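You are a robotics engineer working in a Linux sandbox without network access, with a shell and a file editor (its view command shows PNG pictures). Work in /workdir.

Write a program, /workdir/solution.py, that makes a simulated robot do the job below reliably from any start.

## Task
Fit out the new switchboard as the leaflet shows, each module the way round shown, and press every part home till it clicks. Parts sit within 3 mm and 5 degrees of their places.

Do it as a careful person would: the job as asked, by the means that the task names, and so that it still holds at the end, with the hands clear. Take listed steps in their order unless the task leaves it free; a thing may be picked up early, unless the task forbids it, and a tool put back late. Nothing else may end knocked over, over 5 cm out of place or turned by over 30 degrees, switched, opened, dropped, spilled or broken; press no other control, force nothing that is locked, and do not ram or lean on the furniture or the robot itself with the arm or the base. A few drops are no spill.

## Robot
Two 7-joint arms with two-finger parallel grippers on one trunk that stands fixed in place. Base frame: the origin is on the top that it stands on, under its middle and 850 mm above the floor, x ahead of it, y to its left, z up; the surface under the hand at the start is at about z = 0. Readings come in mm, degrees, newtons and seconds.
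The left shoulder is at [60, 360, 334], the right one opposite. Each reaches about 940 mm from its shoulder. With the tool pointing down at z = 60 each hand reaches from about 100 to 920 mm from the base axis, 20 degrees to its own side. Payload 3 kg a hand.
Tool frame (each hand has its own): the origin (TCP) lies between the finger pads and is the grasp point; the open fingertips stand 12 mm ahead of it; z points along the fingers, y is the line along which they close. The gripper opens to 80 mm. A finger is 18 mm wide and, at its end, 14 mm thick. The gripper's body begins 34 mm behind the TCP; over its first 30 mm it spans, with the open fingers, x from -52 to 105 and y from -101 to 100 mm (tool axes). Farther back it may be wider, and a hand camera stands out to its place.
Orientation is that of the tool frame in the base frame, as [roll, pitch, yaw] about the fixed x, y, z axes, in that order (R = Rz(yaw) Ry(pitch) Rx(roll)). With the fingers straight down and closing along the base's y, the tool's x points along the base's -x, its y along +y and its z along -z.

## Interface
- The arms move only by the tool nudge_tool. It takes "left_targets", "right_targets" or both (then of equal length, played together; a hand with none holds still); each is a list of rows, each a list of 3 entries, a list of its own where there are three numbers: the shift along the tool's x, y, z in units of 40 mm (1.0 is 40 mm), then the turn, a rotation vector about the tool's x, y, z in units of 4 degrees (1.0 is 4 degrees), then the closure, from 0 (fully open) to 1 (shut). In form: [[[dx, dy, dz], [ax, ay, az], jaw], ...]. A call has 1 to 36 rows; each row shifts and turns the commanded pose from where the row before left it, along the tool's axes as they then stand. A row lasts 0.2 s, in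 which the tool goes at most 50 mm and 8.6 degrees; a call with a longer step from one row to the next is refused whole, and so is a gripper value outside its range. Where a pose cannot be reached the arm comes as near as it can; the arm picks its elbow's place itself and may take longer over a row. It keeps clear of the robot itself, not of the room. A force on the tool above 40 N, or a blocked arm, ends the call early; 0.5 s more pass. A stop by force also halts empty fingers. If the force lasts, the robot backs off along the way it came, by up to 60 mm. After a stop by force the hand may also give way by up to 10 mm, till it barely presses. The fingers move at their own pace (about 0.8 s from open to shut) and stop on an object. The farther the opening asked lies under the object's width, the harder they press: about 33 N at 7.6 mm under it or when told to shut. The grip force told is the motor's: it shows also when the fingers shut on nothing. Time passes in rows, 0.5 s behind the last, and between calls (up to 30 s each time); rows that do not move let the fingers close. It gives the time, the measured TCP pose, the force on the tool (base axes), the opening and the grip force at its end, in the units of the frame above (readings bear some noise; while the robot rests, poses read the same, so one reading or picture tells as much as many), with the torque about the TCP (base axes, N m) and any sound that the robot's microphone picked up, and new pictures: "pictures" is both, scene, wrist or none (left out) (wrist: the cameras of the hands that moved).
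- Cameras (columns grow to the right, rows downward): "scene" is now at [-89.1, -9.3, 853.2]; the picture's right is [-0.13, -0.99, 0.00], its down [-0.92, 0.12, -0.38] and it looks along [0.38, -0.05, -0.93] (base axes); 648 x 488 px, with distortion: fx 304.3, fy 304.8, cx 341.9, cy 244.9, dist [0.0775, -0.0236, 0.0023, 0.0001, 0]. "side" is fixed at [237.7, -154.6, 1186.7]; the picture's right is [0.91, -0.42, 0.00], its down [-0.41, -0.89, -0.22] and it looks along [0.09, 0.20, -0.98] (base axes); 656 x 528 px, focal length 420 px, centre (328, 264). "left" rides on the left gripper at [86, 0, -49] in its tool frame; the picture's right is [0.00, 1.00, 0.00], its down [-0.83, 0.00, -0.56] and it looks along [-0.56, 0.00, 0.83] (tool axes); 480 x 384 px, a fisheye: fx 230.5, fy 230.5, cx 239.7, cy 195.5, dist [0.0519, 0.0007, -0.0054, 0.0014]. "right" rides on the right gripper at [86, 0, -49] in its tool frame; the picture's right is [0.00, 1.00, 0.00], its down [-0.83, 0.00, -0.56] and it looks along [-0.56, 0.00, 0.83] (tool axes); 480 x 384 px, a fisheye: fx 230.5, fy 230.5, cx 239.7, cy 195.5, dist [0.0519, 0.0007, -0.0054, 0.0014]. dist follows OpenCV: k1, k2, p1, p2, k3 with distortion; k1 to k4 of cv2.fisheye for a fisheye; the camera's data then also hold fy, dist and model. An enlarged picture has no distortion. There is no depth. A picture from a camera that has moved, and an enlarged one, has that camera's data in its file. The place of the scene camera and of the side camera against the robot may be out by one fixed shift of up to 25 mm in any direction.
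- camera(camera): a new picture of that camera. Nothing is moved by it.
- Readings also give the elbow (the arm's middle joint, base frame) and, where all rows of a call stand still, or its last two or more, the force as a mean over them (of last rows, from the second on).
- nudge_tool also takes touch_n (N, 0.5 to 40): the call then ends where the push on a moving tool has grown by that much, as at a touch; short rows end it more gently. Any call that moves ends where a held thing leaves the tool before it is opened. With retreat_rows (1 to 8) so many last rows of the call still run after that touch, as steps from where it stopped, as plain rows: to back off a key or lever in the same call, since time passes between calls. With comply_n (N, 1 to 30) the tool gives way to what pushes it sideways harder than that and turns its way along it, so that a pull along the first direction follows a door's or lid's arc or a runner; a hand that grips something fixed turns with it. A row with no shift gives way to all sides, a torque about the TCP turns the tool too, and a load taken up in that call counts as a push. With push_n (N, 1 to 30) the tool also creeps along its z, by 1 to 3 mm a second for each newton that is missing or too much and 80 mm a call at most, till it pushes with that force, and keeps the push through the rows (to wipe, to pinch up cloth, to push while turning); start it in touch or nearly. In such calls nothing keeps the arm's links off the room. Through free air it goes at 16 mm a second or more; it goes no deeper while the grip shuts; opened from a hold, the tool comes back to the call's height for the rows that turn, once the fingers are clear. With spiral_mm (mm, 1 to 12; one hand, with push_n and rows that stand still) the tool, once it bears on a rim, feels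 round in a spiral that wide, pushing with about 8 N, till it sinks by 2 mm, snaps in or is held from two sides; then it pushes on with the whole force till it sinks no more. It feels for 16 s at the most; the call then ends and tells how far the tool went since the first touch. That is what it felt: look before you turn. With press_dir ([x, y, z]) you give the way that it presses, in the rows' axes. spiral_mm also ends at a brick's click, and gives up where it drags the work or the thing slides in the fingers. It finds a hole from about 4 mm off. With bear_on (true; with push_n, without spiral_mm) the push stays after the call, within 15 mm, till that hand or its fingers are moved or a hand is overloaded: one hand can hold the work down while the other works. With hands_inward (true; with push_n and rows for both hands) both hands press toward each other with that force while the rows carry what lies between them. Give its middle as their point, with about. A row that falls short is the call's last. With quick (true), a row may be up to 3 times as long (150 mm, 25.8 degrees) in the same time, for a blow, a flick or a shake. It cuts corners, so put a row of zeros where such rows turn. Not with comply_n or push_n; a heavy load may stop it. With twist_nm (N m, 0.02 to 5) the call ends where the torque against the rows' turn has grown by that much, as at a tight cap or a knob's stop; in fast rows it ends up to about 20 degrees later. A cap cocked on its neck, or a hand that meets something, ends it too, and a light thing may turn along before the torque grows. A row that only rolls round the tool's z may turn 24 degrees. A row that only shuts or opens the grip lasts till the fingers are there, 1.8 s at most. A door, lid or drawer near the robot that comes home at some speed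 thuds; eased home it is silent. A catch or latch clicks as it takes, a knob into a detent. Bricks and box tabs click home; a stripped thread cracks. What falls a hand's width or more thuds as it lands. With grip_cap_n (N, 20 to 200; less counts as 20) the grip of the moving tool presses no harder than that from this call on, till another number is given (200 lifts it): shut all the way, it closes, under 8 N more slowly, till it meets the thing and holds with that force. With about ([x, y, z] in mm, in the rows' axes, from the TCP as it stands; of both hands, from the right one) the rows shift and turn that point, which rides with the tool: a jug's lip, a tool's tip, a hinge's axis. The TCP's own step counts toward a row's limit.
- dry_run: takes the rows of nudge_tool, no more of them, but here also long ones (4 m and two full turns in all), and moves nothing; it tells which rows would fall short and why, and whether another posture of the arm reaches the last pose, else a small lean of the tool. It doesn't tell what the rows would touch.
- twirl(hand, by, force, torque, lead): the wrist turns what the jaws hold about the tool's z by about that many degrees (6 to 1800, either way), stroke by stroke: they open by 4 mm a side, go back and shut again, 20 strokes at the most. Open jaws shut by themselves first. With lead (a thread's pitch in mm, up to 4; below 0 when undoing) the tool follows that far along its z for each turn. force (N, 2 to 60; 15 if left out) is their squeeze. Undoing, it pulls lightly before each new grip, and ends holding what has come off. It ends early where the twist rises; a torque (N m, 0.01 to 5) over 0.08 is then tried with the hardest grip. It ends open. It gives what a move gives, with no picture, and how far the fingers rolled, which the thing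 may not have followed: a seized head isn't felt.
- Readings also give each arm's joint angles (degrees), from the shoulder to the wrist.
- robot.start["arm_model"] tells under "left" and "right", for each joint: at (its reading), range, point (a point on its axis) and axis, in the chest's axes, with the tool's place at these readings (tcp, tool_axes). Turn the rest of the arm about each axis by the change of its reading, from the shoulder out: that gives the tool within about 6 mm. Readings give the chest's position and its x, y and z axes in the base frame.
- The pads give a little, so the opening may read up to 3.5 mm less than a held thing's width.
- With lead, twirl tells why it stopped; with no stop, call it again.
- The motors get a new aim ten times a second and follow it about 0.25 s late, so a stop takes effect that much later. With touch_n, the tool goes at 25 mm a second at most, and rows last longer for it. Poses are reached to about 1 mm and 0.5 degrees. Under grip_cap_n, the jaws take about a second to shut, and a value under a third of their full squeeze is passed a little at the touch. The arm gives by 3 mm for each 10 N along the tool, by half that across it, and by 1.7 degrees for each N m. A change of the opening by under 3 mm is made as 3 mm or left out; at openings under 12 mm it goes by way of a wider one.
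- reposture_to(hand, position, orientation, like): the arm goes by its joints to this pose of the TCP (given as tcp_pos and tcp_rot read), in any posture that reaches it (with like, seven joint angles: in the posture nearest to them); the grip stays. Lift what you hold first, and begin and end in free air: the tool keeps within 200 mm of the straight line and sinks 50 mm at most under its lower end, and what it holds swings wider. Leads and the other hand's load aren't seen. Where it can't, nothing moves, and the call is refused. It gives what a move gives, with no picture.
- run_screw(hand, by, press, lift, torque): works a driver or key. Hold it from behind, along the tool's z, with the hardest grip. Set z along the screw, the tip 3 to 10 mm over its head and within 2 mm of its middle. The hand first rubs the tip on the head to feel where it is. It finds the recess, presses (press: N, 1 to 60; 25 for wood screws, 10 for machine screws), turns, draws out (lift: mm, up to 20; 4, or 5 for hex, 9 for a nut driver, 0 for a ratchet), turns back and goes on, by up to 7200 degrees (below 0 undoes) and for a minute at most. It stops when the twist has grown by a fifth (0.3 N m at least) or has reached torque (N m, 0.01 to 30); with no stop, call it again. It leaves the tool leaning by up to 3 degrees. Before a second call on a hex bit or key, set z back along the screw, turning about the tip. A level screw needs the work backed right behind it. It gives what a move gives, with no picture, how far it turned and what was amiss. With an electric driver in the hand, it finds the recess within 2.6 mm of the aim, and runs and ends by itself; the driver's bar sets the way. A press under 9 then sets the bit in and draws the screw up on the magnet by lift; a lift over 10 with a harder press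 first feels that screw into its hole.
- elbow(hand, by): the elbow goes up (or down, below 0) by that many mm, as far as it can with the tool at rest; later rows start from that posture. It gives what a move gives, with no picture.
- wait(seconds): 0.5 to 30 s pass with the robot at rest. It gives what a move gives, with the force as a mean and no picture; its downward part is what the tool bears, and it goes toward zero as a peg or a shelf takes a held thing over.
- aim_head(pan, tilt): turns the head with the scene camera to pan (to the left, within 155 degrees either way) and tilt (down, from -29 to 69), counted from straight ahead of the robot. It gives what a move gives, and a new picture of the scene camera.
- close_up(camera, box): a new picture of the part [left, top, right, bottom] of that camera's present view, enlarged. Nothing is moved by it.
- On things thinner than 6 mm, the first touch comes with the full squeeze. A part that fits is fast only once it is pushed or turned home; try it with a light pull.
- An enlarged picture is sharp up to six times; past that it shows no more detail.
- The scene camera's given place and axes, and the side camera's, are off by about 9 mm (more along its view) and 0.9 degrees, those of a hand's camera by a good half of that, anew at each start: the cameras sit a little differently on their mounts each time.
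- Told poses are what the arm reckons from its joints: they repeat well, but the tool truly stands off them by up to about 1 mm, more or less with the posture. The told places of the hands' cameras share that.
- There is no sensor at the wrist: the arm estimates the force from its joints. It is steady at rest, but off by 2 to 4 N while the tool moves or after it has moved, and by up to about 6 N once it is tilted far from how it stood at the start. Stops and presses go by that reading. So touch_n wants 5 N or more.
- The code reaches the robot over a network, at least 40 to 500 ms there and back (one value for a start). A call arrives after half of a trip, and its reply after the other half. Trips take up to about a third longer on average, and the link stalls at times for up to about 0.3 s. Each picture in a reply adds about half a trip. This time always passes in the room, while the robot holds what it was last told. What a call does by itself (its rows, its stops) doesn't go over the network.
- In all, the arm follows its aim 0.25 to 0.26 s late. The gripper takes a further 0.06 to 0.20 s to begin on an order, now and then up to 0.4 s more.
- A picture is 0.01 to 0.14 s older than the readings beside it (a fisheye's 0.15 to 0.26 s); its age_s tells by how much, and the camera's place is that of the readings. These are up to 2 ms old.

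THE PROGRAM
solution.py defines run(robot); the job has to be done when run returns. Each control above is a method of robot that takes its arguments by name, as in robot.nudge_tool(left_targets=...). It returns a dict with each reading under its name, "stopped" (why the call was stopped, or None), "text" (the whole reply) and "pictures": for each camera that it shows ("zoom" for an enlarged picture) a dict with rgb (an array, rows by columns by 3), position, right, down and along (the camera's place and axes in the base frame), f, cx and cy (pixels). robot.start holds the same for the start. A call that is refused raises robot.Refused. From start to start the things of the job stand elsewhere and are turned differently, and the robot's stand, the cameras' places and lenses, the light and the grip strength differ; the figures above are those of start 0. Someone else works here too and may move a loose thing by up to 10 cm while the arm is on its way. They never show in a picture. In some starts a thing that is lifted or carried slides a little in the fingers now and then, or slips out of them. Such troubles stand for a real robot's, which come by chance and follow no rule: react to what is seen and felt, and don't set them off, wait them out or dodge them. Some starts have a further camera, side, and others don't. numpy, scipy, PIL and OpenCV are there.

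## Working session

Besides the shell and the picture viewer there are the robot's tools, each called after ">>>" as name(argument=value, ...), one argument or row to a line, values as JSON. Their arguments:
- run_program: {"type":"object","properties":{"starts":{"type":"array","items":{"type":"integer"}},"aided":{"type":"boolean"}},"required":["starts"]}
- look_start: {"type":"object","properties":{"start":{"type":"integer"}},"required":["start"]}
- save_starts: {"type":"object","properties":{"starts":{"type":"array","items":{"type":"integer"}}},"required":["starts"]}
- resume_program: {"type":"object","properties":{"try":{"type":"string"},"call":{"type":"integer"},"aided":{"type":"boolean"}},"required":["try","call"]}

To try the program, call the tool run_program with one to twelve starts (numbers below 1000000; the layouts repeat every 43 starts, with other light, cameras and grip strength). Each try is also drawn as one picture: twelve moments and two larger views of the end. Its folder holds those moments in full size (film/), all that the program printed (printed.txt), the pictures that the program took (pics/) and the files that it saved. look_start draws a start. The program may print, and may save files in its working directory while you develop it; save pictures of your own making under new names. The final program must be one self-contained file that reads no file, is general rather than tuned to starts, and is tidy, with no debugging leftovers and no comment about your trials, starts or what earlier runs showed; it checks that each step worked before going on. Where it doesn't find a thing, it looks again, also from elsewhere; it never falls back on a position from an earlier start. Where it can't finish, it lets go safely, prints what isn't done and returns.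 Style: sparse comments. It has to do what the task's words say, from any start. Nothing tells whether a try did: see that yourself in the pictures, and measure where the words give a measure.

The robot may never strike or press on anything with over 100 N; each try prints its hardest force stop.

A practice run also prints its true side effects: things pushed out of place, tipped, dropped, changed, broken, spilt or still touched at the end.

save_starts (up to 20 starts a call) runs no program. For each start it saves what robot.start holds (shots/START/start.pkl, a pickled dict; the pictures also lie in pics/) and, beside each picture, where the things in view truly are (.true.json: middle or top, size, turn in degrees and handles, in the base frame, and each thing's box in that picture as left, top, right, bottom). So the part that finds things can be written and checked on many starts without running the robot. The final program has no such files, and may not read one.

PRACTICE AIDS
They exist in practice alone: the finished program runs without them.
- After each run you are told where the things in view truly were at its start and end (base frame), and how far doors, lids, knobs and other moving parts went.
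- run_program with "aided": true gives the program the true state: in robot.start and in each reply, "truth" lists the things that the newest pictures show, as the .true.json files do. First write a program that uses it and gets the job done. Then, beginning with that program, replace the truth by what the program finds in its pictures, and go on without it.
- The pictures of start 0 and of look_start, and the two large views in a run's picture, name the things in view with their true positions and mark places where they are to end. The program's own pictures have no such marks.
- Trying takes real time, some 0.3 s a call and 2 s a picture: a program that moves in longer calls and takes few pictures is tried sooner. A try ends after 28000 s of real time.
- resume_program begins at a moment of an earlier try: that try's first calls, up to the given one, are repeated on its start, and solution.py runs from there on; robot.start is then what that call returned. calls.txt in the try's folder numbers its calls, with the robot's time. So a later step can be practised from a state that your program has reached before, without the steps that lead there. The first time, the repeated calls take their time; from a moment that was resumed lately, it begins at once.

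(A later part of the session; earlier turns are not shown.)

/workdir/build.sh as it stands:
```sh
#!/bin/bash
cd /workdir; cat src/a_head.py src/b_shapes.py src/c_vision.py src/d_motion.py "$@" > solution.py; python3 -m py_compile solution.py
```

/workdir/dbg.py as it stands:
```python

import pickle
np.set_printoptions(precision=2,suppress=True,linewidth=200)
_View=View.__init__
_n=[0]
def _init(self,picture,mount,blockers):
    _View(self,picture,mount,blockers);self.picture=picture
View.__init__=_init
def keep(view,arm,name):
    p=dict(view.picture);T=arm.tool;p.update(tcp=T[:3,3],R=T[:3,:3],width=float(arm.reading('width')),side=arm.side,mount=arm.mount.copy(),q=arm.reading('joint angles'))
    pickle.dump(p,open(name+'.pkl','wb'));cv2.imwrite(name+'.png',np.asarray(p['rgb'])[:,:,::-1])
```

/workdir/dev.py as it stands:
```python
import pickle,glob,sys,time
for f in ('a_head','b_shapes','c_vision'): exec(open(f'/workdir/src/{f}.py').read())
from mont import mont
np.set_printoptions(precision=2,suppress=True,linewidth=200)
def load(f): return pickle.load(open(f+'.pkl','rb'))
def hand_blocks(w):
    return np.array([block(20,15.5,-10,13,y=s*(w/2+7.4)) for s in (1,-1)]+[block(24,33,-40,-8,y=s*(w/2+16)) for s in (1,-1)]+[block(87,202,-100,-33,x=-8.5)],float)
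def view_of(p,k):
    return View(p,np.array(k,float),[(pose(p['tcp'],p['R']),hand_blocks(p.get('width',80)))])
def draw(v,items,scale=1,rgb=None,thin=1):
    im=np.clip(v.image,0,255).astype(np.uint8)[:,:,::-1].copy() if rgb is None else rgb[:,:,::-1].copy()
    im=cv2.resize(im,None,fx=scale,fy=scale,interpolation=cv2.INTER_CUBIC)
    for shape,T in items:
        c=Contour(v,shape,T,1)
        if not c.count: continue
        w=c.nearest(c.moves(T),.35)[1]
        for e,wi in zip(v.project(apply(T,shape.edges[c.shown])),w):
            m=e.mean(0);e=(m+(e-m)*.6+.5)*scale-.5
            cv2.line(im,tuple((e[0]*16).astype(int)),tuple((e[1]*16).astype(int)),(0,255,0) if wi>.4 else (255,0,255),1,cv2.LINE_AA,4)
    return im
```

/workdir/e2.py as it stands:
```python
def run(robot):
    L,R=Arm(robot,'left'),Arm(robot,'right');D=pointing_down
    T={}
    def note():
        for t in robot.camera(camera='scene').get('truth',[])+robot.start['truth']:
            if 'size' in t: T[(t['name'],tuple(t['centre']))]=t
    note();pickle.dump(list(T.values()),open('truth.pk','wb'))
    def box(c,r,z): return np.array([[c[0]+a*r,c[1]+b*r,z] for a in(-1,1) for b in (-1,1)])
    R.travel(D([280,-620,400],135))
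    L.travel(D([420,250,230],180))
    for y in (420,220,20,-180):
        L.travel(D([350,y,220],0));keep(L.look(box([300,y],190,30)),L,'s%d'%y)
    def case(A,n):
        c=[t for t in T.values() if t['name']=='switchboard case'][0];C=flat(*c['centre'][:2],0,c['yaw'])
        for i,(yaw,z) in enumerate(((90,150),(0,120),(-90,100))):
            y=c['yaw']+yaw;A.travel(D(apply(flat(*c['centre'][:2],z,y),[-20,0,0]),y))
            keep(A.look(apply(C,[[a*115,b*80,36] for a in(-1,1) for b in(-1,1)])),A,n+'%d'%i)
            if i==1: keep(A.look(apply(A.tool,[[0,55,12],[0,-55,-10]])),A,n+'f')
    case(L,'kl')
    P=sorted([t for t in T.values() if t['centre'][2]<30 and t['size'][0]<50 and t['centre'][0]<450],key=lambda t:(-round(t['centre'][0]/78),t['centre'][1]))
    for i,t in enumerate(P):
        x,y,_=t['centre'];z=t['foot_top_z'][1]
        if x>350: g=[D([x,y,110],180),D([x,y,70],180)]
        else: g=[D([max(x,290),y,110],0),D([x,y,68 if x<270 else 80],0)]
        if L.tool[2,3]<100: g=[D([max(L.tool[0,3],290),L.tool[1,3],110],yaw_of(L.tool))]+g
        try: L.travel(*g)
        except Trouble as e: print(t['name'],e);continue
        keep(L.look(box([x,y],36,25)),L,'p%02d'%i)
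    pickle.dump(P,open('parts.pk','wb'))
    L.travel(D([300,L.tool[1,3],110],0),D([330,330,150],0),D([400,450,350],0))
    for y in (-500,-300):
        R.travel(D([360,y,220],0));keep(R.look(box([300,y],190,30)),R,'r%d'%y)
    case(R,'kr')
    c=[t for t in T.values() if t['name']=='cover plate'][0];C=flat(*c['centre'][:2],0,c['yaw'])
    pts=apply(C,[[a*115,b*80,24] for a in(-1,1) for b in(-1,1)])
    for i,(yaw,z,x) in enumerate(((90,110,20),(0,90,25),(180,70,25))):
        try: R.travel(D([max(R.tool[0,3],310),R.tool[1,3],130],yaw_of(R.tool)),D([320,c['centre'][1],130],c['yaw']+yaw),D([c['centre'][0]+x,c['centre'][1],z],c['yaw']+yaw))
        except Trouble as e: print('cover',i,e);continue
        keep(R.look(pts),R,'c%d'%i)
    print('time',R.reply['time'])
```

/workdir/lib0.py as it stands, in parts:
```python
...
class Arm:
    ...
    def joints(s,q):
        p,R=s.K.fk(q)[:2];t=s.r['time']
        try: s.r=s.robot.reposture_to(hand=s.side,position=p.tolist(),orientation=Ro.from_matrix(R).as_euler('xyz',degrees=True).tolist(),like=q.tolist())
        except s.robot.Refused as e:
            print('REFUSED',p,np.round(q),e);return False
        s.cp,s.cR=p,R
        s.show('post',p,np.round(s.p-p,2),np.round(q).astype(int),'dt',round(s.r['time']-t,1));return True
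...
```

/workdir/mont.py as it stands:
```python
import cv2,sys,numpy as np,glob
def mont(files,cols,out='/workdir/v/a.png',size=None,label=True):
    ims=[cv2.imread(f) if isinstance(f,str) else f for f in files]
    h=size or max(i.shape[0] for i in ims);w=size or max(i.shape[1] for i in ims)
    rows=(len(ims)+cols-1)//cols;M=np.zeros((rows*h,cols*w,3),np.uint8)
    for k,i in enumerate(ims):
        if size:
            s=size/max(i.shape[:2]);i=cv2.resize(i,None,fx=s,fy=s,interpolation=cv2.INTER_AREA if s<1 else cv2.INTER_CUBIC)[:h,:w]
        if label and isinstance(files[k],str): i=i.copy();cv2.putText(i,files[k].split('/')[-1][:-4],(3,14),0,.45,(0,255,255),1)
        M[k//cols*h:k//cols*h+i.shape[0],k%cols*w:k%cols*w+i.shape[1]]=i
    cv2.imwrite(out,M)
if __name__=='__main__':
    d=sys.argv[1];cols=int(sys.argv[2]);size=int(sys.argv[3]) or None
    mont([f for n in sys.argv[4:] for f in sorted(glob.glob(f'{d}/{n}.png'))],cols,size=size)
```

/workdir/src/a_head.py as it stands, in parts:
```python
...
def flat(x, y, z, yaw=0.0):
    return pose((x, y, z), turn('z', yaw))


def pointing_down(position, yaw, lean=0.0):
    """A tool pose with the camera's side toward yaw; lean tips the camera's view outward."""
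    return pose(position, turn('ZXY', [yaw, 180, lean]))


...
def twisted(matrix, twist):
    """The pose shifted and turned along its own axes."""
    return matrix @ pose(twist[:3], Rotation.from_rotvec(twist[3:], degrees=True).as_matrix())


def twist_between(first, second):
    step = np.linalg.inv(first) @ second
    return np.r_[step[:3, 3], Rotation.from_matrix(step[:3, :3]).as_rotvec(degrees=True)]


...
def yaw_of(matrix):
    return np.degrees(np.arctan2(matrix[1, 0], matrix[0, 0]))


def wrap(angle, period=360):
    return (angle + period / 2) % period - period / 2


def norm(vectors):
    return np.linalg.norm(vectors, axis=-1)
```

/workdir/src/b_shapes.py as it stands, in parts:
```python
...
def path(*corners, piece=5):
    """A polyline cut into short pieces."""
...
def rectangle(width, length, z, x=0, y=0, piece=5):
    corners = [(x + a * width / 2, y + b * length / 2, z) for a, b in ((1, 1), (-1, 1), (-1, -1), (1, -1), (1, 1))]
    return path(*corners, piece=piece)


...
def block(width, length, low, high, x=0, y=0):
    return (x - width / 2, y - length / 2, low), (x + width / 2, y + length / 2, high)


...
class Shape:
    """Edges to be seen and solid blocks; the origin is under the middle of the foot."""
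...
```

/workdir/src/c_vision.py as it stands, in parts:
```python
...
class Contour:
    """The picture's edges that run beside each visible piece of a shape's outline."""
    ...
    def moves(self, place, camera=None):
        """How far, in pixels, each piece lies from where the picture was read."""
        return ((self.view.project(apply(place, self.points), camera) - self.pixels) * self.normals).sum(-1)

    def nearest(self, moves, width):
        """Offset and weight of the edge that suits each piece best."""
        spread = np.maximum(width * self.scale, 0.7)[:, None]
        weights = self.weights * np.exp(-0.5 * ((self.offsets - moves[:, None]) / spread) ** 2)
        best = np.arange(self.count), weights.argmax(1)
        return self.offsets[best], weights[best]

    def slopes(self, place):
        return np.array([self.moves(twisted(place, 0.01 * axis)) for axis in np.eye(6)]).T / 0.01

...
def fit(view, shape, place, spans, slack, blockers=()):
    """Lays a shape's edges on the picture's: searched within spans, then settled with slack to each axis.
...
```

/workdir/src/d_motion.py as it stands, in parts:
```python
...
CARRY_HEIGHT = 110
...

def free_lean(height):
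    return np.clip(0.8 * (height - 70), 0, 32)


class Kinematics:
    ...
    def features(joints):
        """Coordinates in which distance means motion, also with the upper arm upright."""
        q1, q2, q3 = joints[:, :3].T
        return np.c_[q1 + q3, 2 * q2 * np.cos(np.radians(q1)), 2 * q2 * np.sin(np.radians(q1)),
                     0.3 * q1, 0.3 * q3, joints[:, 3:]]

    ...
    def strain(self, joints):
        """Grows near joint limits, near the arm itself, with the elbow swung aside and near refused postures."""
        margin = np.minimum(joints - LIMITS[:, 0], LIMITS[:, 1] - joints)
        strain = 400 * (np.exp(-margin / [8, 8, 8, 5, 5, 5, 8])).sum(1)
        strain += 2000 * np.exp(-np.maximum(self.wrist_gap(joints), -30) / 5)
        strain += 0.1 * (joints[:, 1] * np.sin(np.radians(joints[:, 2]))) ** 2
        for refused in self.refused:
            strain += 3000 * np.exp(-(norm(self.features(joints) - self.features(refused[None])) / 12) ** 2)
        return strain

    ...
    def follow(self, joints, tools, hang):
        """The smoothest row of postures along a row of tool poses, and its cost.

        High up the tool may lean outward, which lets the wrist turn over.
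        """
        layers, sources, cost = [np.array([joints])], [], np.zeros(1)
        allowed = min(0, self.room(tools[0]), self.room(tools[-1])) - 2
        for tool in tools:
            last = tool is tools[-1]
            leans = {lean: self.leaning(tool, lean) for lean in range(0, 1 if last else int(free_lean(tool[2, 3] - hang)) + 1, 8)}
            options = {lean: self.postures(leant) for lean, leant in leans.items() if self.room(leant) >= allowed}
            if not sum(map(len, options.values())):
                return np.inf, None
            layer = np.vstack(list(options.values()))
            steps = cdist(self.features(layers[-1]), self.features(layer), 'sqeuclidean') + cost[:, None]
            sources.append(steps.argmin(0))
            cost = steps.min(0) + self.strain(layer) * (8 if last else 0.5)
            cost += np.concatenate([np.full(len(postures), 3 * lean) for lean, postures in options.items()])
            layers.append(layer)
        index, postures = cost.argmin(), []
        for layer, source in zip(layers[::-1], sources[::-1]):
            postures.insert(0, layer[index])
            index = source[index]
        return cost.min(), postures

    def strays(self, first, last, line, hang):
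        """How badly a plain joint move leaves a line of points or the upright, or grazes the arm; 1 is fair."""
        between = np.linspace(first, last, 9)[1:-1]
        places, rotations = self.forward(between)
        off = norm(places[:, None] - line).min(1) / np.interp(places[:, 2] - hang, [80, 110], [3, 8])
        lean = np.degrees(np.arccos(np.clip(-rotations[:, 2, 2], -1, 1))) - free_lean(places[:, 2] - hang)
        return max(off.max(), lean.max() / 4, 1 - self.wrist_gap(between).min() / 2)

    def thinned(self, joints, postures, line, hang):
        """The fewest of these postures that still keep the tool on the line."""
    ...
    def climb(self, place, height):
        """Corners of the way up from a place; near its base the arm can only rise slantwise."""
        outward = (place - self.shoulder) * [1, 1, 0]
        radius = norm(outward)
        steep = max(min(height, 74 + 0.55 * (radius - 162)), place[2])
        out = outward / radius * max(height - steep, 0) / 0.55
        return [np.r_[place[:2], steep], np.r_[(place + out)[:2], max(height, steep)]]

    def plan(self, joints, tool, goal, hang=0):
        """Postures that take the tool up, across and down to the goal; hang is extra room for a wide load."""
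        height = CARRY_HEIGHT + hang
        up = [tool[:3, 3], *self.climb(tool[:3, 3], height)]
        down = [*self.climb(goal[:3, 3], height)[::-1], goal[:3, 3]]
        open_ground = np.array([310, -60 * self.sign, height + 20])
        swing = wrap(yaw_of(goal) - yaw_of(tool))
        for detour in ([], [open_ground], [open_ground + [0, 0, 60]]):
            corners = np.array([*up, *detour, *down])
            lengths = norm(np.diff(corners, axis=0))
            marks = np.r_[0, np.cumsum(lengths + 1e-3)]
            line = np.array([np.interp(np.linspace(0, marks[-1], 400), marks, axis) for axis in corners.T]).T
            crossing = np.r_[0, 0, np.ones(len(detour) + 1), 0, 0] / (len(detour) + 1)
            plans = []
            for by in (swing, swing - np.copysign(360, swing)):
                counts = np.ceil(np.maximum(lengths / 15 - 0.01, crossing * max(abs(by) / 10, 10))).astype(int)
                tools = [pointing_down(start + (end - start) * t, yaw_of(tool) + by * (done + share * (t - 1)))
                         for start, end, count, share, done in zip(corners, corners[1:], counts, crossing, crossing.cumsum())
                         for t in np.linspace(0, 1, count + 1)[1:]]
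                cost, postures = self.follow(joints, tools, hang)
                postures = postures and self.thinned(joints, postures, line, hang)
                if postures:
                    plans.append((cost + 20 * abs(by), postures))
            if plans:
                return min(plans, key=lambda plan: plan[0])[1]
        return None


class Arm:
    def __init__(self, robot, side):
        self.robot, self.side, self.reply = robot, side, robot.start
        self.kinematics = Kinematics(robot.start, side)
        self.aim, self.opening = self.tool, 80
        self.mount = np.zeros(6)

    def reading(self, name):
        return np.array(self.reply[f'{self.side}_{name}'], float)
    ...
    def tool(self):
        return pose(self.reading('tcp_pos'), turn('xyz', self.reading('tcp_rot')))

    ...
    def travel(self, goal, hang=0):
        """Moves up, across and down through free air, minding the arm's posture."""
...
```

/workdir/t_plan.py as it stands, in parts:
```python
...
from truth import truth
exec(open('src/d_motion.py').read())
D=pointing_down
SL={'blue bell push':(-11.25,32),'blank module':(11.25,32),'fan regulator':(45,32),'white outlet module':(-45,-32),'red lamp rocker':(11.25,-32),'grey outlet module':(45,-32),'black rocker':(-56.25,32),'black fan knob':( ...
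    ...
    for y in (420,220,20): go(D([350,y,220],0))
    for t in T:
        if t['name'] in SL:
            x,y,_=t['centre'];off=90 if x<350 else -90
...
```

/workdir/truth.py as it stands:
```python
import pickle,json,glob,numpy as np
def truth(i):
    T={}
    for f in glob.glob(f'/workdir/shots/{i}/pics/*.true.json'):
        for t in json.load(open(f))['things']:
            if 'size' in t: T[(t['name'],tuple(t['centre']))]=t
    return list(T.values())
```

```bash
cd /workdir && python3 - <<'EOF'
s=open('src/d_motion.py').read()
a=s.index('    def plan(self');b=s.index('class Arm:')
s=s[:a]+'''    def leg(self, joints, tool, goal, hang):
        """Postures that take the tool up, across and down to the goal, or None."""
        height = CARRY_HEIGHT + hang
        corners = np.array([tool[:3, 3], *self.climb(tool[:3, 3], height),
                            *self.climb(goal[:3, 3], height)[::-1], goal[:3, 3]])
        lengths = norm(np.diff(corners, axis=0))
        marks = np.r_[0, np.cumsum(lengths + 1e-3)]
        line = np.array([np.interp(np.linspace(0, marks[-1], 400), marks, axis) for axis in corners.T]).T
        crossing = np.array([0, 0, 1, 0, 0])
        swing, plans = wrap(yaw_of(goal) - yaw_of(tool)), []
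        for by in (swing, swing - np.copysign(360, swing)):
            counts = np.ceil(np.maximum(lengths / 15 - 0.01, crossing * max(abs(by) / 10, 10))).astype(int)
            tools = [pointing_down(start + (end - start) * t, yaw_of(tool) + by * (done + share * (t - 1)))
                     for start, end, count, share, done in zip(corners, corners[1:], counts, crossing, crossing.cumsum())
                     for t in np.linspace(0, 1, count + 1)[1:]]
            cost, postures = self.follow(joints, tools, hang)
            postures = postures and self.thinned(joints, postures, line, hang)
            if postures:
                plans.append((cost + 20 * abs(by), postures))
        return min(plans, key=lambda plan: plan[0])[1] if plans else None

    def plan(self, joints, tool, goal, hang=0):
        """The direct way, else one over open ground, where the wrist can unwind; hang is room for a wide load."""
        direct = self.leg(joints, tool, goal, hang)
        if direct:
            return direct
        for yaw in sorted(range(0, 360, 60), key=lambda yaw: abs(wrap(yaw - yaw_of(tool)))):
            halt = pointing_down([305, -40 * self.sign, CARRY_HEIGHT + hang + 15], yaw)
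            first = self.leg(joints, tool, halt, hang)
            second = first and self.leg(first[-1], halt, goal, hang)
            if second:
                return first + second
        return None


'''+s[b:]
s=s.replace("0.3 * q1, 0.3 * q3","0.6 * q1, 0.6 * q3")
s=s.replace("strain += 0.1 * (joints[:, 1] * np.sin(np.radians(joints[:, 2]))) ** 2","strain += 0.1 * (joints[:, 1] * np.sin(np.radians(joints[:, 2]))) ** 2 + 0.01 * joints[:, 2] ** 2")
open('src/d_motion.py','w').write(s)
EOF
export OMP_NUM_THREADS=1; (python3 t_plan.py 0 1 2 3 4 5 6 7 8 10 12 14 15 16 17 &  python3 t_plan.py 27 11 26 29 13 22 9 20 18 19 21 23 24 25 28; wait)
```

```text
0 24s 4 2 2 11 11 11 8 7 7 9 8 6 8 5 4 6 8 10 8 7 7 6 6 7 7 5 5 | 4 4 6 11 10
1 19s 4 2 2 9 6 7 7 4 4 6 6 7 7 5 5 7 5 6 8 8 7 5 5 5 7 6 5 | 6 4 4 10 FAIL[271.   1.  80.]-18
2 22s 3 2 2 12 6 7 7 5 5 6 6 5 9 7 4 5 5 7 8 6 6 6 7 7 9 5 5 | 6 4 6 9 FAIL[219.  32.  80.]-115
3 23s 3 2 2 12 7 8 8 6 6 7 7 5 5 5 6 7 7 8 8 8 8 6 6 7 8 6 6 | 5 4 5 9 FAIL[260.  10.  80.]19
4 19s 3 2 2 8 9 12 9 7 5 7 7 6 5 5 6 7 8 9 8 8 7 5 6 6 6 6 7 | 5 4 5 12 FAIL[251.  -4.  80.]33
5 17s 4 2 2 9 8 11 10 7 7 8 8 7 5 4 6 7 7 9 9 8 7 6 6 6 7 6 6 | 5 4 3 7 10
6 22s 4 2 2 13 9 10 10 8 8 8 9 8 8 7 7 7 9 9 9 8 8 7 8 6 6 5 4 | 4 4 8 7 8
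7 22s 3 2 2 11 9 9 10 7 7 9 7 7 5 5 6 7 8 9 6 5 5 5 7 8 6 5 4 | 5 4 8 10 FAIL[226.  -3.  80.]133
8 26s 4 2 2 12 9 9 15 6 6 8 8 8 7 6 7 10 8 9 9 8 8 7 7 6 7 6 6 | 4 4 7 11 8
10 18s 4 2 2 10 8 12 11 10 7 9 9 7 5 4 7 7 9 9 6 5 5 5 7 8 6 4 4 | 5 4 6 7 FAIL[253.  13.  80.]146
12 23s 4 2 2 13 9 9 9 7 7 8 8 7 7 7 8 9 8 10 9 8 8 5 6 6 7 5 5 | 5 4 4 9 9
14 21s 4 2 2 11 9 10 10 7 7 8 8 7 7 6 7 9 8 9 8 8 9 5 5 7 6 5 5 | 5 4 3 10 9
15 24s 4 2 2 12 11 9 8 7 7 7 9 8 8 7 8 7 5 7 8 7 10 7 9 6 5 4 4 | 4 4 4 8 FAIL[303. -53.  80.]-102
16 16s 3 2 2 12 9 9 9 8 8 9 6 5 5 5 7 7 8 10 7 6 6 5 7 8 7 5 4 | 5 4 4 8 10
17 19s 4 2 2 11 8 9 10 7 7 9 7 8 5 5 6 7 9 9 6 5 5 5 7 8 6 4 4 | 5 4 6 11 12
27 20s 4 2 2 7 8 9 10 5 5 8 6 6 7 4 5 6 8 8 9 8 7 5 5 5 6 6 6 | 4 4 3 11 10
11 24s 4 2 2 12 9 9 9 5 5 7 8 7 7 6 7 8 8 9 9 8 8 6 6 7 11 6 6 | 5 4 5 10 10
26 23s 3 2 2 12 9 10 11 8 6 7 9 7 5 5 6 7 9 11 7 6 6 5 9 6 6 4 4 | 6 4 5 8 FAIL[272.  12.  80.]149
29 19s 4 2 2 9 6 7 7 4 4 6 7 7 5 6 4 5 7 7 9 7 7 5 6 5 6 5 5 | 5 4 4 11 FAIL[285.  26.  80.]-22
13 30s 4 2 2 13 11 14 11 9 6 8 7 7 7 6 4 5 7 8 8 7 7 5 6 6 5 4 5 | 5 4 5 6 9
22 24s 3 2 2 12 9 9 9 6 5 5 8 6 6 6 4 5 5 6 7 7 9 6 6 5 8 5 5 | 5 4 4 9 FAIL[270.  21.  80.]-46
9 23s 3 2 2 12 8 9 9 7 7 8 8 7 7 6 8 7 7 9 8 7 8 5 5 5 6 5 5 | 4 4 4 9 FAIL[291. -50.  80.]111
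20 26s 4 2 2 12 9 12 12 6 7 8 8 8 8 5 6 7 6 8 8 8 9 5 6 6 6 6 6 | 5 4 4 9 FAIL[232. -27.  80.]43
18 24s 4 2 2 12 10 11 11 7 7 8 8 8 9 6 7 7 8 8 9 7 8 7 7 6 6 5 5 | 4 4 5 8 9
19 21s 3 2 2 12 10 8 8 8 6 8 6 5 5 5 4 5 7 8 7 6 6 5 5 6 5 4 4 | 5 4 6 7 FAIL[251.  46.  80.]170
21 22s 4 2 2 12 9 10 11 7 7 8 8 7 7 6 7 9 8 9 9 8 8 5 5 6 7 5 6 | 5 4 3 11 8
23 22s 4 2 2 11 11 11 10 8 7 8 9 6 9 6 5 7 10 8 8 7 7 6 5 6 5 4 5 | 4 4 6 9 10
24 22s 4 2 2 12 9 9 7 4 6 6 7 7 7 7 6 7 6 7 8 8 8 7 6 6 8 6 5 | 5 4 4 9 FAIL[259. -47.  80.]-23
25 22s 4 2 2 11 9 9 7 4 6 6 7 7 7 6 6 8 6 7 9 8 8 6 6 7 7 5 5 | 5 4 4 7 FAIL[254. -49.  80.]-51
28 22s 4 2 2 11 7 7 7 7 6 7 6 7 6 4 5 5 4 6 8 8 8 5 5 6 7 5 6 | 4 4 5 8 FAIL[252. -22.  80.]-15
```

```bash
cd /workdir && python3 - <<'EOF'
s=open('src/d_motion.py').read()
s=s.replace('''def free_lean(height):
    return np.clip(0.8 * (height - 70), 0, 32)''','''def free_lean(z, height):
    """How far the tool may lean at z on a way that crosses at that height."""
    return np.interp(z, [72, height], [0, 32])''')
s=s.replace("free_lean(tool[2, 3] - hang)","free_lean(tool[2, 3], height)").replace("np.interp(places[:, 2] - hang, [80, 110], [3, 8])","np.interp(places[:, 2], [80, 110], [3, 9])").replace("free_lean(places[:, 2] - hang)","free_lean(places[:, 2], height)")
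s=s.replace("        height = CARRY_HEIGHT + hang\n","").replace("CARRY_HEIGHT + hang + 15","height + 15").replace("hang=0","height=CARRY_HEIGHT").replace("; hang is room for a wide load","")
s=s.replace("hang)","height)").replace("hang):","height):")
open('src/d_motion.py','w').write(s)
s=open('t_plan.py').read()
s=s.replace("hang=0","hang=110").replace(",45)",",150)").replace("    for t in T:\n","    for t in T*ALL:\n").replace("D=pointing_down","D=pointing_down;import os;ALL=int(os.environ.get('ALL',0))")
open('t_plan.py','w').write(s)
EOF
grep -n hang src/d_motion.py; export OMP_NUM_THREADS=1; (python3 t_plan.py 0 1 2 3 4 5 6 7 8 10 12 14 15 16 17 &  python3 t_plan.py 27 11 26 29 13 22 9 20 18 19 21 23 24 25 28; wait) | awk '{printf "%s:%s %s %s  ", $1,$10,$11,$12}'
```

```text
0:11 9   1:10 9   2:9 11   3:9 8   4:12 7   5:7 6   6:7 7   7:10 7   8:11 7   10:8 10   12:9 7   14:10 7   15:8 9   16:8 7   17:11 7   27:10 6   11:10 7   26:8 10   29:10 10   13:6 6   22:9 9   9:9 7   20:9 7   18:8 6   19:7 11   21:11 7   23:9 8   24:9 7   25:7 7   28:9 8   
```

```bash
cd /workdir && python3 - <<'EOF'
s=open('e2.py').read()
s=s.replace("    L.travel(D([420,250,230],180))\n","")
s=s.replace('''        if x>350: g=[D([x,y,110],180),D([x,y,70],180)]
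        else: g=[D([max(x,290),y,110],0),D([x,y,68 if x<270 else 80],0)]
        if L.tool[2,3]<100: g=[D([max(L.tool[0,3],290),L.tool[1,3],110],yaw_of(L.tool))]+g
        try: L.travel(*g)
''','''        try: L.travel(D([x,y,70],180 if x>350 else 0))
''')
s=s.replace("L.travel(D([300,L.tool[1,3],110],0),D([330,330,150],0),D([400,450,350],0))","L.travel(D([380,500,350],180))")
s=s.replace("R.travel(D([max(R.tool[0,3],310),R.tool[1,3],130],yaw_of(R.tool)),D([320,c['centre'][1],130],c['yaw']+yaw),D(","R.travel(D(")
open('e2.py','w').write(s)
EOF
./build.sh dbg.py e2.py
```

```text
(no output)
```

>>> run_program(
  starts=[27,9,4],
  aided=true,
)

```text
start 27: the program ran to its end; ended at 212 s after 142 calls; force stops 0; side effects: none; picture: runs/013_start27/film.png
truly, at the start (base frame, mm): switchboard case middle [289.0, -142.0, 18.0], turned 54.0 degrees; black rocker middle [239.0, 235.0, 23.0], turned -90.0 degrees; black rocker middle [239.0, 315.0, 23.0], turned -90.0 degrees; blue bell push middle [239.0, 115.0, 23.0], turned -90.0 degrees; blank module middle [239.0, 195.0, 21.0], turned -90.0 degrees; fan regulator middle [330.0, 219.0, 25.0], turned -94.0 degrees; white outlet module middle [313.0, 135.0, 21.0], turned -90.0 degrees; black rocker middle [239.0, 155.0, 23.0], turned -90.0 degrees; red lamp rocker middle [239.0, 275.0, 23.0], turned -90.0 degrees; grey outlet module middle [313.0, 295.0, 21.0], turned -90.0 degrees; black fan knob middle [379.0, 215.0, 12.0], turned -90.0 degrees; green safety cap middle [379.0, 295.0, 17.0], turned -90.0 degrees; cover plate middle [301.0, -500.0, 20.0], turned -85.0 degrees; orange safety cap middle [379.0, 135.0, 17.0], turned -90.0 degrees; right socket switch middle [638.0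, 194.0, 211.0], turned to -7.0 degrees (shut -7.0, open 7.0); left socket switch middle [638.0, 218.0, 209.0], turned to -7.0 degrees (shut -7.0, open 7.0)
truly, at the end (base frame, mm): switchboard case middle [289.0, -142.0, 18.0], turned 54.0 degrees; black rocker middle [239.0, 235.0, 23.0], turned -90.0 degrees; black rocker middle [239.0, 315.0, 23.0], turned -90.0 degrees; blue bell push middle [239.0, 115.0, 23.0], turned -90.0 degrees; blank module middle [239.0, 195.0, 21.0], turned -90.0 degrees; fan regulator middle [330.0, 219.0, 25.0], turned -94.0 degrees; white outlet module middle [293.0, 112.0, 21.0], turned -89.0 degrees; black rocker middle [239.0, 155.0, 23.0], turned -90.0 degrees; red lamp rocker middle [239.0, 275.0, 23.0], turned -90.0 degrees; grey outlet module middle [313.0, 295.0, 21.0], turned -90.0 degrees; black fan knob middle [379.0, 215.0, 12.0], turned -90.0 degrees; green safety cap middle [379.0, 295.0, 17.0], turned -90.0 degrees; cover plate middle [301.0, -500.0, 20.0], turned -85.0 degrees; orange safety cap middle [379.0, 135.0, 17.0], turned -90.0 degrees; red tray middle [301.0, -500.0, 8.0], turned -85.0 degrees; baby bottle middle [578.0, -499.0, 46.0], turned -81.0 degrees
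truly, parts that move: right socket switch turns from -7 (shut) to 7 (open) degrees: -7 at the start, -7 to -7 on the way, -7 at the end; left socket switch turns from -7 (shut) to 7 (open) degrees: -7 at the start, -7 to -7 on the way, -7 at the end; sink light switch turns from -7 (shut) to 7 (open) degrees: -7 at the start, -7 to -7 on the way, -7 at the end; ceiling light switch turns from -7 (shut) to 7 (open) degrees: 7 at the start, 7 to 7 on the way, 7 at the end; kettle lid turns from 0 (shut) to 80 (open) degrees: -0 at the start, -0 to -0 on the way, -0 at the end
REFUSED [  74.   -7.  -62.  173.  -55.    5. -114.] [330. 219.  97.] it found no way there; nothing moved
time 211.2

start 9: the program ran to its end; ended at 221 s after 146 calls; force stops 0; side effects: none; picture: runs/013_start9/film.png
truly, at the start (base frame, mm): switchboard case middle [291.0, -50.0, 18.0], turned 111.0 degrees; black rocker middle [242.0, 337.0, 23.0], turned -94.0 degrees; black rocker middle [247.0, 416.0, 23.0], turned -94.0 degrees; blue bell push middle [233.0, 217.0, 23.0], turned -94.0 degrees; blank module middle [239.0, 297.0, 21.0], turned -94.0 degrees; fan regulator middle [314.0, 311.0, 25.0], turned -94.0 degrees; white outlet module middle [308.0, 231.0, 21.0], turned -94.0 degrees; black rocker middle [236.0, 257.0, 23.0], turned -94.0 degrees; red lamp rocker middle [244.0, 376.0, 23.0], turned -94.0 degrees; grey outlet module middle [311.0, 387.0, 21.0], turned -112.0 degrees; black fan knob middle [380.0, 306.0, 12.0], turned -94.0 degrees; green safety cap middle [386.0, 386.0, 17.0], turned -94.0 degrees; cover plate middle [291.0, -358.0, 20.0], turned -90.0 degrees; orange safety cap middle [374.0, 226.0, 17.0], turned -94.0 degrees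; ceiling light switch middle [638.0, 374.0, 265.0], turned to 7.0 degrees (shut -7.0, open 7.0); sink light switch middle [638.0, 350.0, 268.0], turned to -7.0 degrees (shut -7.0, open 7.0)
truly, at the end (base frame, mm): switchboard case middle [291.0, -50.0, 18.0], turned 111.0 degrees; black rocker middle [242.0, 337.0, 23.0], turned -94.0 degrees; black rocker middle [247.0, 416.0, 23.0], turned -94.0 degrees; blue bell push middle [233.0, 217.0, 23.0], turned -94.0 degrees; blank module middle [239.0, 297.0, 21.0], turned -94.0 degrees; fan regulator middle [314.0, 311.0, 25.0], turned -94.0 degrees; white outlet module middle [308.0, 231.0, 21.0], turned -94.0 degrees; black rocker middle [236.0, 257.0, 23.0], turned -94.0 degrees; red lamp rocker middle [244.0, 376.0, 23.0], turned -94.0 degrees; grey outlet module middle [311.0, 387.0, 21.0], turned -112.0 degrees; black fan knob middle [380.0, 306.0, 12.0], turned -94.0 degrees; green safety cap middle [386.0, 386.0, 17.0], turned -94.0 degrees; cover plate middle [291.0, -358.0, 20.0], turned -90.0 degrees; orange safety cap middle [374.0, 226.0, 17.0], turned -94.0 degrees; red tray middle [291.0, -358.0, 8.0], turned -90.0 degrees; baby bottle middle [592.0, -389.0, 46.0], turned -84.0 degrees
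truly, parts that move: ceiling light switch turns from -7 (shut) to 7 (open) degrees: 7 at the start, 7 to 7 on the way, 7 at the end; sink light switch turns from -7 (shut) to 7 (open) degrees: -7 at the start, -7 to -7 on the way, -7 at the end; right socket switch turns from -7 (shut) to 7 (open) degrees: -7 at the start, -7 to -7 on the way, -7 at the end; kettle lid turns from 0 (shut) to 80 (open) degrees: -0 at the start, -0 to -0 on the way, -0 at the end
cover 0 stopped (right hand): the arm was blocked (arm near the robot's body); the commanded pose is now the measured one
REFUSED [-82.  -1. 117. 166. -72.  -6. -86.] [276. -86. 110.] it found no way there; nothing moved
REFUSED [-82.  -1. 117. 166. -72.  -6. -86.] [276. -86. 110.] it found no way there; nothing moved
time 220.5

start 4: the program ran to its end; ended at 248 s after 143 calls; force stops 0; side effects: none; picture: runs/013_start4/film.png
truly, at the start (base frame, mm): switchboard case middle [251.0, -4.0, 18.0], turned 33.0 degrees; black rocker middle [234.0, 343.0, 23.0], turned -88.0 degrees; black rocker middle [232.0, 423.0, 23.0], turned -88.0 degrees; blue bell push middle [238.0, 223.0, 23.0], turned -88.0 degrees; blank module middle [236.0, 303.0, 21.0], turned -88.0 degrees; fan regulator middle [297.0, 337.0, 25.0], turned -11.0 degrees; white outlet module middle [312.0, 246.0, 21.0], turned -88.0 degrees; black rocker middle [237.0, 263.0, 23.0], turned -88.0 degrees; red lamp rocker middle [233.0, 383.0, 23.0], turned -88.0 degrees; grey outlet module middle [306.0, 406.0, 21.0], turned -88.0 degrees; black fan knob middle [375.0, 328.0, 12.0], turned -88.0 degrees; green safety cap middle [372.0, 408.0, 17.0], turned -88.0 degrees; cover plate middle [273.0, -359.0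, 20.0], turned -69.0 degrees; orange safety cap middle [378.0, 248.0, 17.0], turned -88.0 degrees; ceiling light switch middle [638.0, 374.0, 265.0], turned to 7.0 degrees (shut -7.0, open 7.0); sink light switch middle [638.0, 350.0, 268.0], turned to -7.0 degrees (shut -7.0, open 7.0)
truly, at the end (base frame, mm): switchboard case middle [251.0, -4.0, 18.0], turned 33.0 degrees; black rocker middle [234.0, 343.0, 23.0], turned -88.0 degrees; black rocker middle [232.0, 423.0, 23.0], turned -88.0 degrees; blue bell push middle [238.0, 223.0, 23.0], turned -88.0 degrees; blank module middle [236.0, 303.0, 21.0], turned -88.0 degrees; fan regulator middle [297.0, 337.0, 25.0], turned -11.0 degrees; white outlet module middle [312.0, 246.0, 21.0], turned -88.0 degrees; black rocker middle [237.0, 263.0, 23.0], turned -88.0 degrees; red lamp rocker middle [233.0, 383.0, 23.0], turned -88.0 degrees; grey outlet module middle [306.0, 406.0, 21.0], turned -88.0 degrees; black fan knob middle [375.0, 328.0, 12.0], turned -88.0 degrees; green safety cap middle [372.0, 408.0, 17.0], turned -88.0 degrees; cover plate middle [273.0, -359.0, 20.0], turned -69.0 degrees; orange safety cap middle [378.0, 248.0, 17.0], turned -88.0 degrees; red tray middle [273.0, -359.0, 8.0], turned -69.0 degrees; baby bottle middle [593.0, -391.0, 46.0], turned -100.0 degrees
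truly, parts that move: ceiling light switch turns from -7 (shut) to 7 (open) degrees: 7 at the start, 7 to 7 on the way, 7 at the end; sink light switch turns from -7 (shut) to 7 (open) degrees: -7 at the start, -7 to -7 on the way, -7 at the end; right socket switch turns from -7 (shut) to 7 (open) degrees: -7 at the start, -7 to -7 on the way, -7 at the end; kettle lid turns from 0 (shut) to 80 (open) degrees: -0 at the start, -0 to -0 on the way, -0 at the end
time 247.0
```

```bash
cd /workdir && python3 -c "
from mont import *
mont([f'runs/013_start{s}/{n}.png' for s,ns in ((27,'s220 s-180 r-500 kl0 c0'),(9,'s420 s20 r-300 kr2 c2'),(4,'s220 s20 klf kl1 c1')) for n in ns.split()],5,size=340)"
```

```text
(no output)
```

View /workdir/v/a.png

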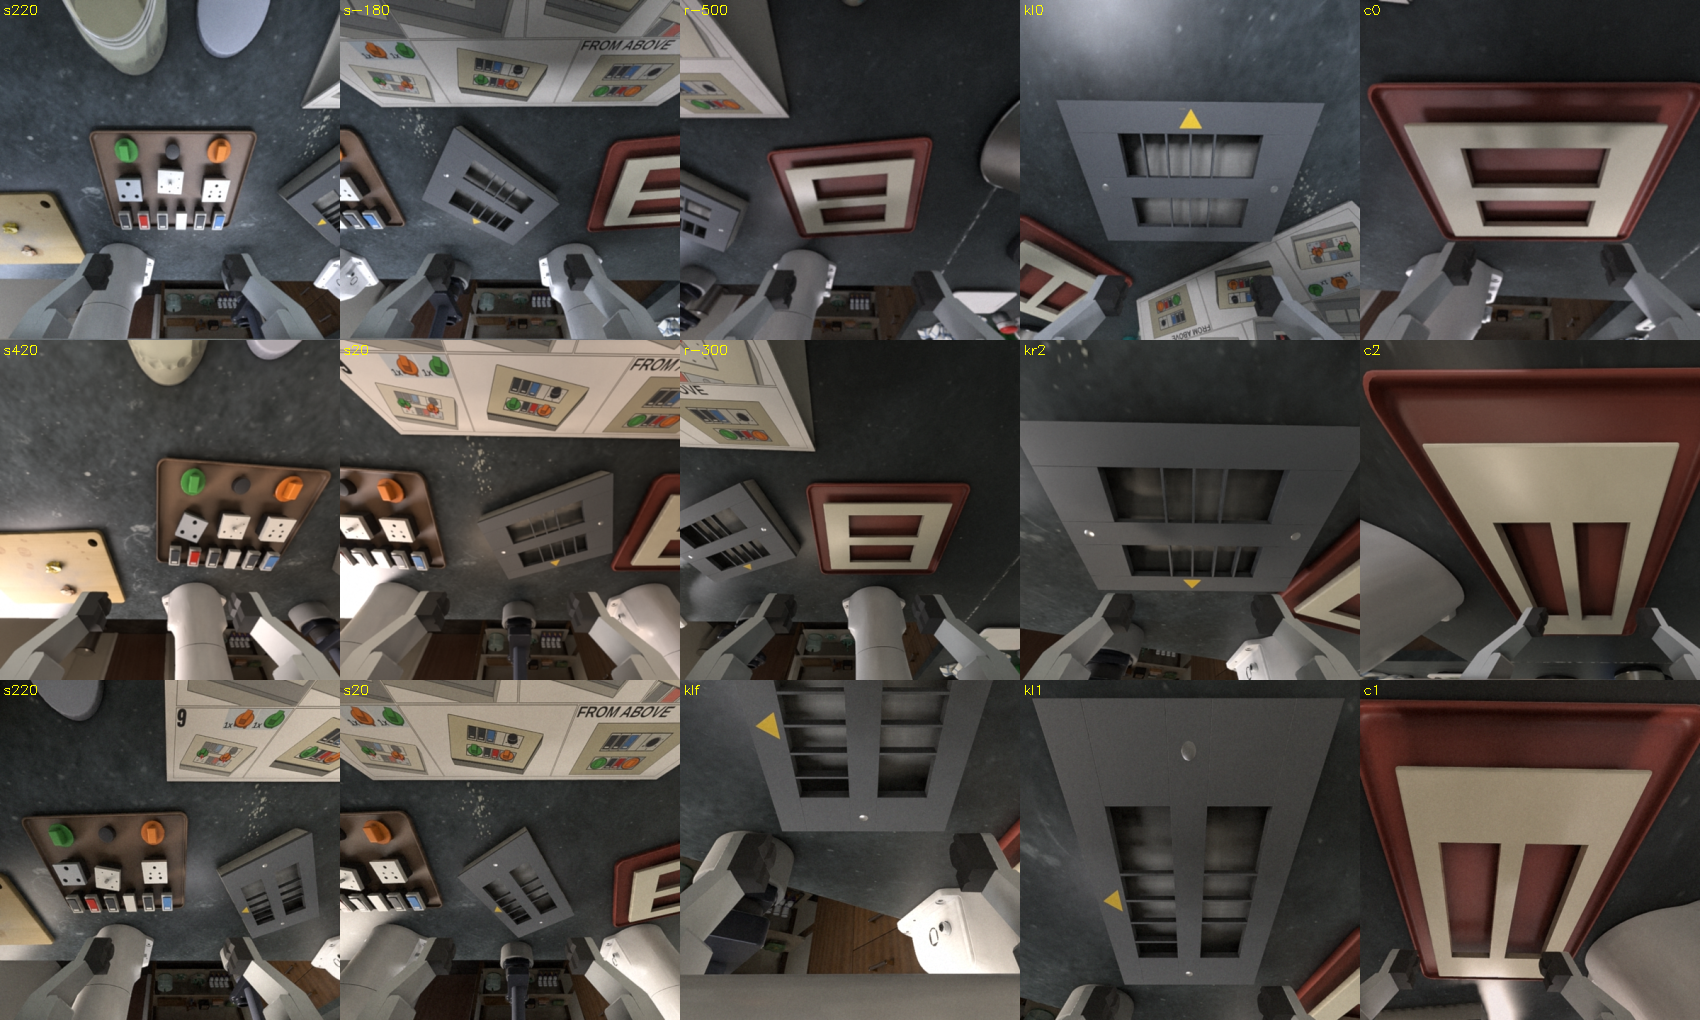

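```bash
cd /workdir && cat > ba.py <<'EOF'
from dev import *
import json
def truth_of(d,name): return [t for t in pickle.load(open(d+'/truth.pk','rb')) if t['name']==name]
def case_shape(d):
    W,L,X,y0,y1,dv,tw,t0,t1=d;e=rectangle(W,L,36,piece=10.3)
    for s,div in ((1,(-45,-22.5,0,22.5)),(-1,(-22.5,0,22.5))):
        xs=[-X]+[x+k*dv/2 for x in div for k in (-1,1)]+[X]
        for a,b in zip(xs[::2],xs[1::2]): e+=rectangle(b-a,y1-y0,36,(a+b)/2,s*(y0+y1)/2,piece=7.7)
    e+=path((-tw,t0,36.2),(tw,t0,36.2),(0,t1,36.2),(-tw,t0,36.2),piece=7.7)
    return Shape(e,[block(W,L,0,36)])
def bundle(groups,build,d0,free_mount=True,dsig=1,widths=(1,.6,.4,.3,.3),posesig=(99,99,1e-3,1e-3,1e-3,99),verbose=True):
    # groups: list of dict(mount, items=[(picture, poseindex)]), poses list
    G,P=groups;d=np.array(d0,float);P0=[p.copy() for p in P]
    for w in widths:
        sh=build(d);D=[]
        for i in range(len(d)):
            e=d.copy();e[i]+=.01;D.append((build(e).edges-sh.edges).mean(1)/.01)
        n=len(d)+6*len(G)+6*len(P);H=np.zeros((n,n));b=np.zeros(n);res=[]
        for gi,g in enumerate(G):
            for p,pi in g['items']:
                v=view_of(p,g['mount']);c=Contour(v,sh,P[pi],3*w)
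                if c.count<5: continue
                J=np.zeros((c.count,n));off,wt=c.nearest(np.zeros(c.count),w);pts=c.points.copy()
                for i in range(len(d)):
                    c.points=pts+.01*D[i][c.shown];J[:,i]=c.moves(P[pi])/.01
                c.points=pts
                J[:,len(d)+6*gi:][:,:6]=np.array([c.moves(P[pi],twisted(v.told,g['mount']+.01*a)) for a in np.eye(6)]).T/.01
                J[:,len(d)+6*len(G)+6*pi:][:,:6]=c.slopes(P[pi])
                W=wt/np.maximum(.5*c.scale,1)**2;H+=J.T*W@J;b+=J.T*W@off;res.append((np.sqrt((wt*(off/c.scale)**2).sum()/wt.sum()),wt.mean()))
        pr=np.r_[np.ones(len(d))/np.square(dsig),np.tile([1/25]*3+[1]*3 if free_mount else [1e8]*6,len(G)),np.tile(1/np.square(posesig),len(P))]
        x=np.linalg.solve(H+np.diag(pr),b);d+=x[:len(d)]
        for gi,g in enumerate(G): g['mount']=g['mount']+x[len(d)+6*gi:][:6]
        for pi in range(len(P)): P[pi]=twisted(P[pi],x[len(d)+6*len(G)+6*pi:][:6])
    if verbose: print('dims',d,'\n+-',np.sqrt(np.diag(np.linalg.inv(H+np.diag(pr))))[:len(d)],'\nrms,support',np.array(res).mean(0))
    return d
if __name__=='__main__':
    d0=[222,152,66.5,11.5,52.5,2,10,57,71];sh=case_shape(d0);G=[];P=[];names=[]
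    for dd in sorted(glob.glob('runs/01[13]_start*')):
        t=truth_of(dd,'switchboard case')[0];T=flat(*t['centre'][:2],0,t['yaw'])
        for n in ('kl','kr'):
            if not glob.glob(f'{dd}/{n}0.pkl'): continue
            ps=[load(f'{dd}/{n}{i}') for i in range(3)];told=[];rel=[]
            for p in ps:
                v=view_of(p,np.zeros(6));F,q=fit(v,sh,T,[12,12,0,0,0,2],[99,99,0.01,.01,.01,99])
                F,q=fit(v,sh,F,[4,4,8,0,0,1],[99,99,9,2,2,9]);told.append(v.told);rel.append(F);print(round(q,2),end=' ')
            f=lambda x:np.concatenate([twist_between(twisted(c,x[:6])@np.linalg.inv(c)@F,flat(x[6],x[7],0,x[8]))*[1,1,1,2,2,2] for c,F in zip(told,rel)])
            r=least_squares(f,np.r_[np.zeros(6),t['centre'][:2],t['yaw']]);print(dd,n,r.x,t['centre'],t['yaw'],np.abs(r.fun).max().round(2))
            G.append(dict(mount=r.x[:6],items=[(p,len(P)) for p in ps]));P.append(flat(r.x[6],r.x[7],0,r.x[8]));names.append((dd,n))
    d=bundle((G,P),case_shape,d0)
    for n,g,p in zip(names,G,P): print(n,g['mount'],p[:2,3],round(yaw_of(p),2))
    pickle.dump({n:g['mount'] for n,g in zip(names,G)},open('mounts.pk','wb'))
    mont([draw(view_of(p,G[i]['mount']),[(case_shape(d),P[i])]) for i in (0,6) for p,_ in G[i]['items']],3)
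EOF
python3 ba.py
```

```text
0.87 0.9 0.87 runs/011_start1 kl [ -3.3   -0.06   2.9   -0.3    3.16  -4.3  270.46   1.75 -12.7 ] [271.0, 1.0, 18.0] -18.0 0.62
0.88 0.87 0.81 runs/011_start13 kl [  16.85    0.27    5.79   -0.56   -7.3    11.18  265.5   -24.89 -149.23] [266.0, -26.0, 18.0] -136.0 0.23
0.81 0.86 0.8 runs/011_start22 kl [ -3.03   7.    -2.33  -0.48   1.48  -2.34 270.97  21.02 -43.63] [270.0, 21.0, 18.0] -47.0 0.34
0.81 0.87 0.87 runs/011_start27 kl [ -25.52    3.23   -1.43   -0.01   12.88  -19.15  288.26 -141.44   76.75] [289.0, -142.0, 18.0] 54.0 0.28
0.8 0.88 0.86 runs/013_start27 kl [  15.66    0.67   -2.94    0.01   -6.54    9.43  288.98 -141.1    42.09] [289.0, -142.0, 18.0] 54.0 0.39
0.79 0.83 0.84 runs/013_start27 kr [ -33.98   -1.32    4.33    0.39   14.58  -22.07  288.49 -141.62   79.83] [289.0, -142.0, 18.0] 54.0 0.18
0.82 0.88 0.92 runs/013_start4 kl [  5.18  -3.36  -3.52  -0.08  -2.03   3.29 251.51  -4.23  29.36] [251.0, -4.0, 18.0] 33.0 0.24
0.83 0.87 0.91 runs/013_start4 kr [-10.55   0.84  -5.65  -0.05   3.63  -6.58 251.83  -3.61  40.41] [251.0, -4.0, 18.0] 33.0 0.17
0.8 0.85 0.86 runs/013_start9 kl [-20.15   5.36   5.96  -0.22  11.83 -18.42 290.95 -48.76 132.79] [291.0, -50.0, 18.0] 111.0 0.18
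0.82 0.86 0.87 runs/013_start9 kr [  9.79   2.7    1.16   0.14  -5.11   7.07 290.88 -48.88 101.53] [291.0, -50.0, 18.0] 111.0 0.24
dims [221.72 151.87  66.31  11.51  52.39   2.24  10.39  56.82  71.21] 
+- [0.14 0.09 0.05 0.02 0.04 0.03 0.14 0.08 0.18] 
rms,support [0.18 0.83]
('runs/011_start1', 'kl') [-3.48 -0.02  3.16 -0.29  3.32 -4.6 ] [270.38   1.71] -12.37
('runs/011_start13', 'kl') [16.36  0.05  5.91 -0.6  -7.08 10.91] [265.48 -24.92] -148.89
('runs/011_start22', 'kl') [-3.2   6.88 -2.08 -0.51  1.56 -2.43] [270.96  21.02] -43.5
('runs/011_start27', 'kl') [-26.42   3.67  -0.97   0.03  13.42 -20.09] [ 288.3  -141.51] 77.85
('runs/013_start27', 'kl') [17.72  0.95 -2.36 -0.01 -7.47 10.62] [ 289.02 -141.16] 40.6
('runs/013_start27', 'kr') [-33.66  -1.29   4.43   0.44  14.49 -22.07] [ 288.5  -141.64] 79.78
('runs/013_start4', 'kl') [ 5.25 -3.46 -3.31 -0.11 -2.1   3.48] [251.52  -4.2 ] 29.16
('runs/013_start4', 'kr') [-11.87   1.01  -5.35  -0.05   4.25  -7.45] [251.84  -3.61] 41.48
('runs/013_start9', 'kl') [-19.42   4.98   6.05  -0.27  11.43 -17.81] [290.94 -48.7 ] 132.06
('runs/013_start9', 'kr') [ 9.85  2.62  1.38  0.12 -5.16  7.19] [290.89 -48.84] 101.4
```

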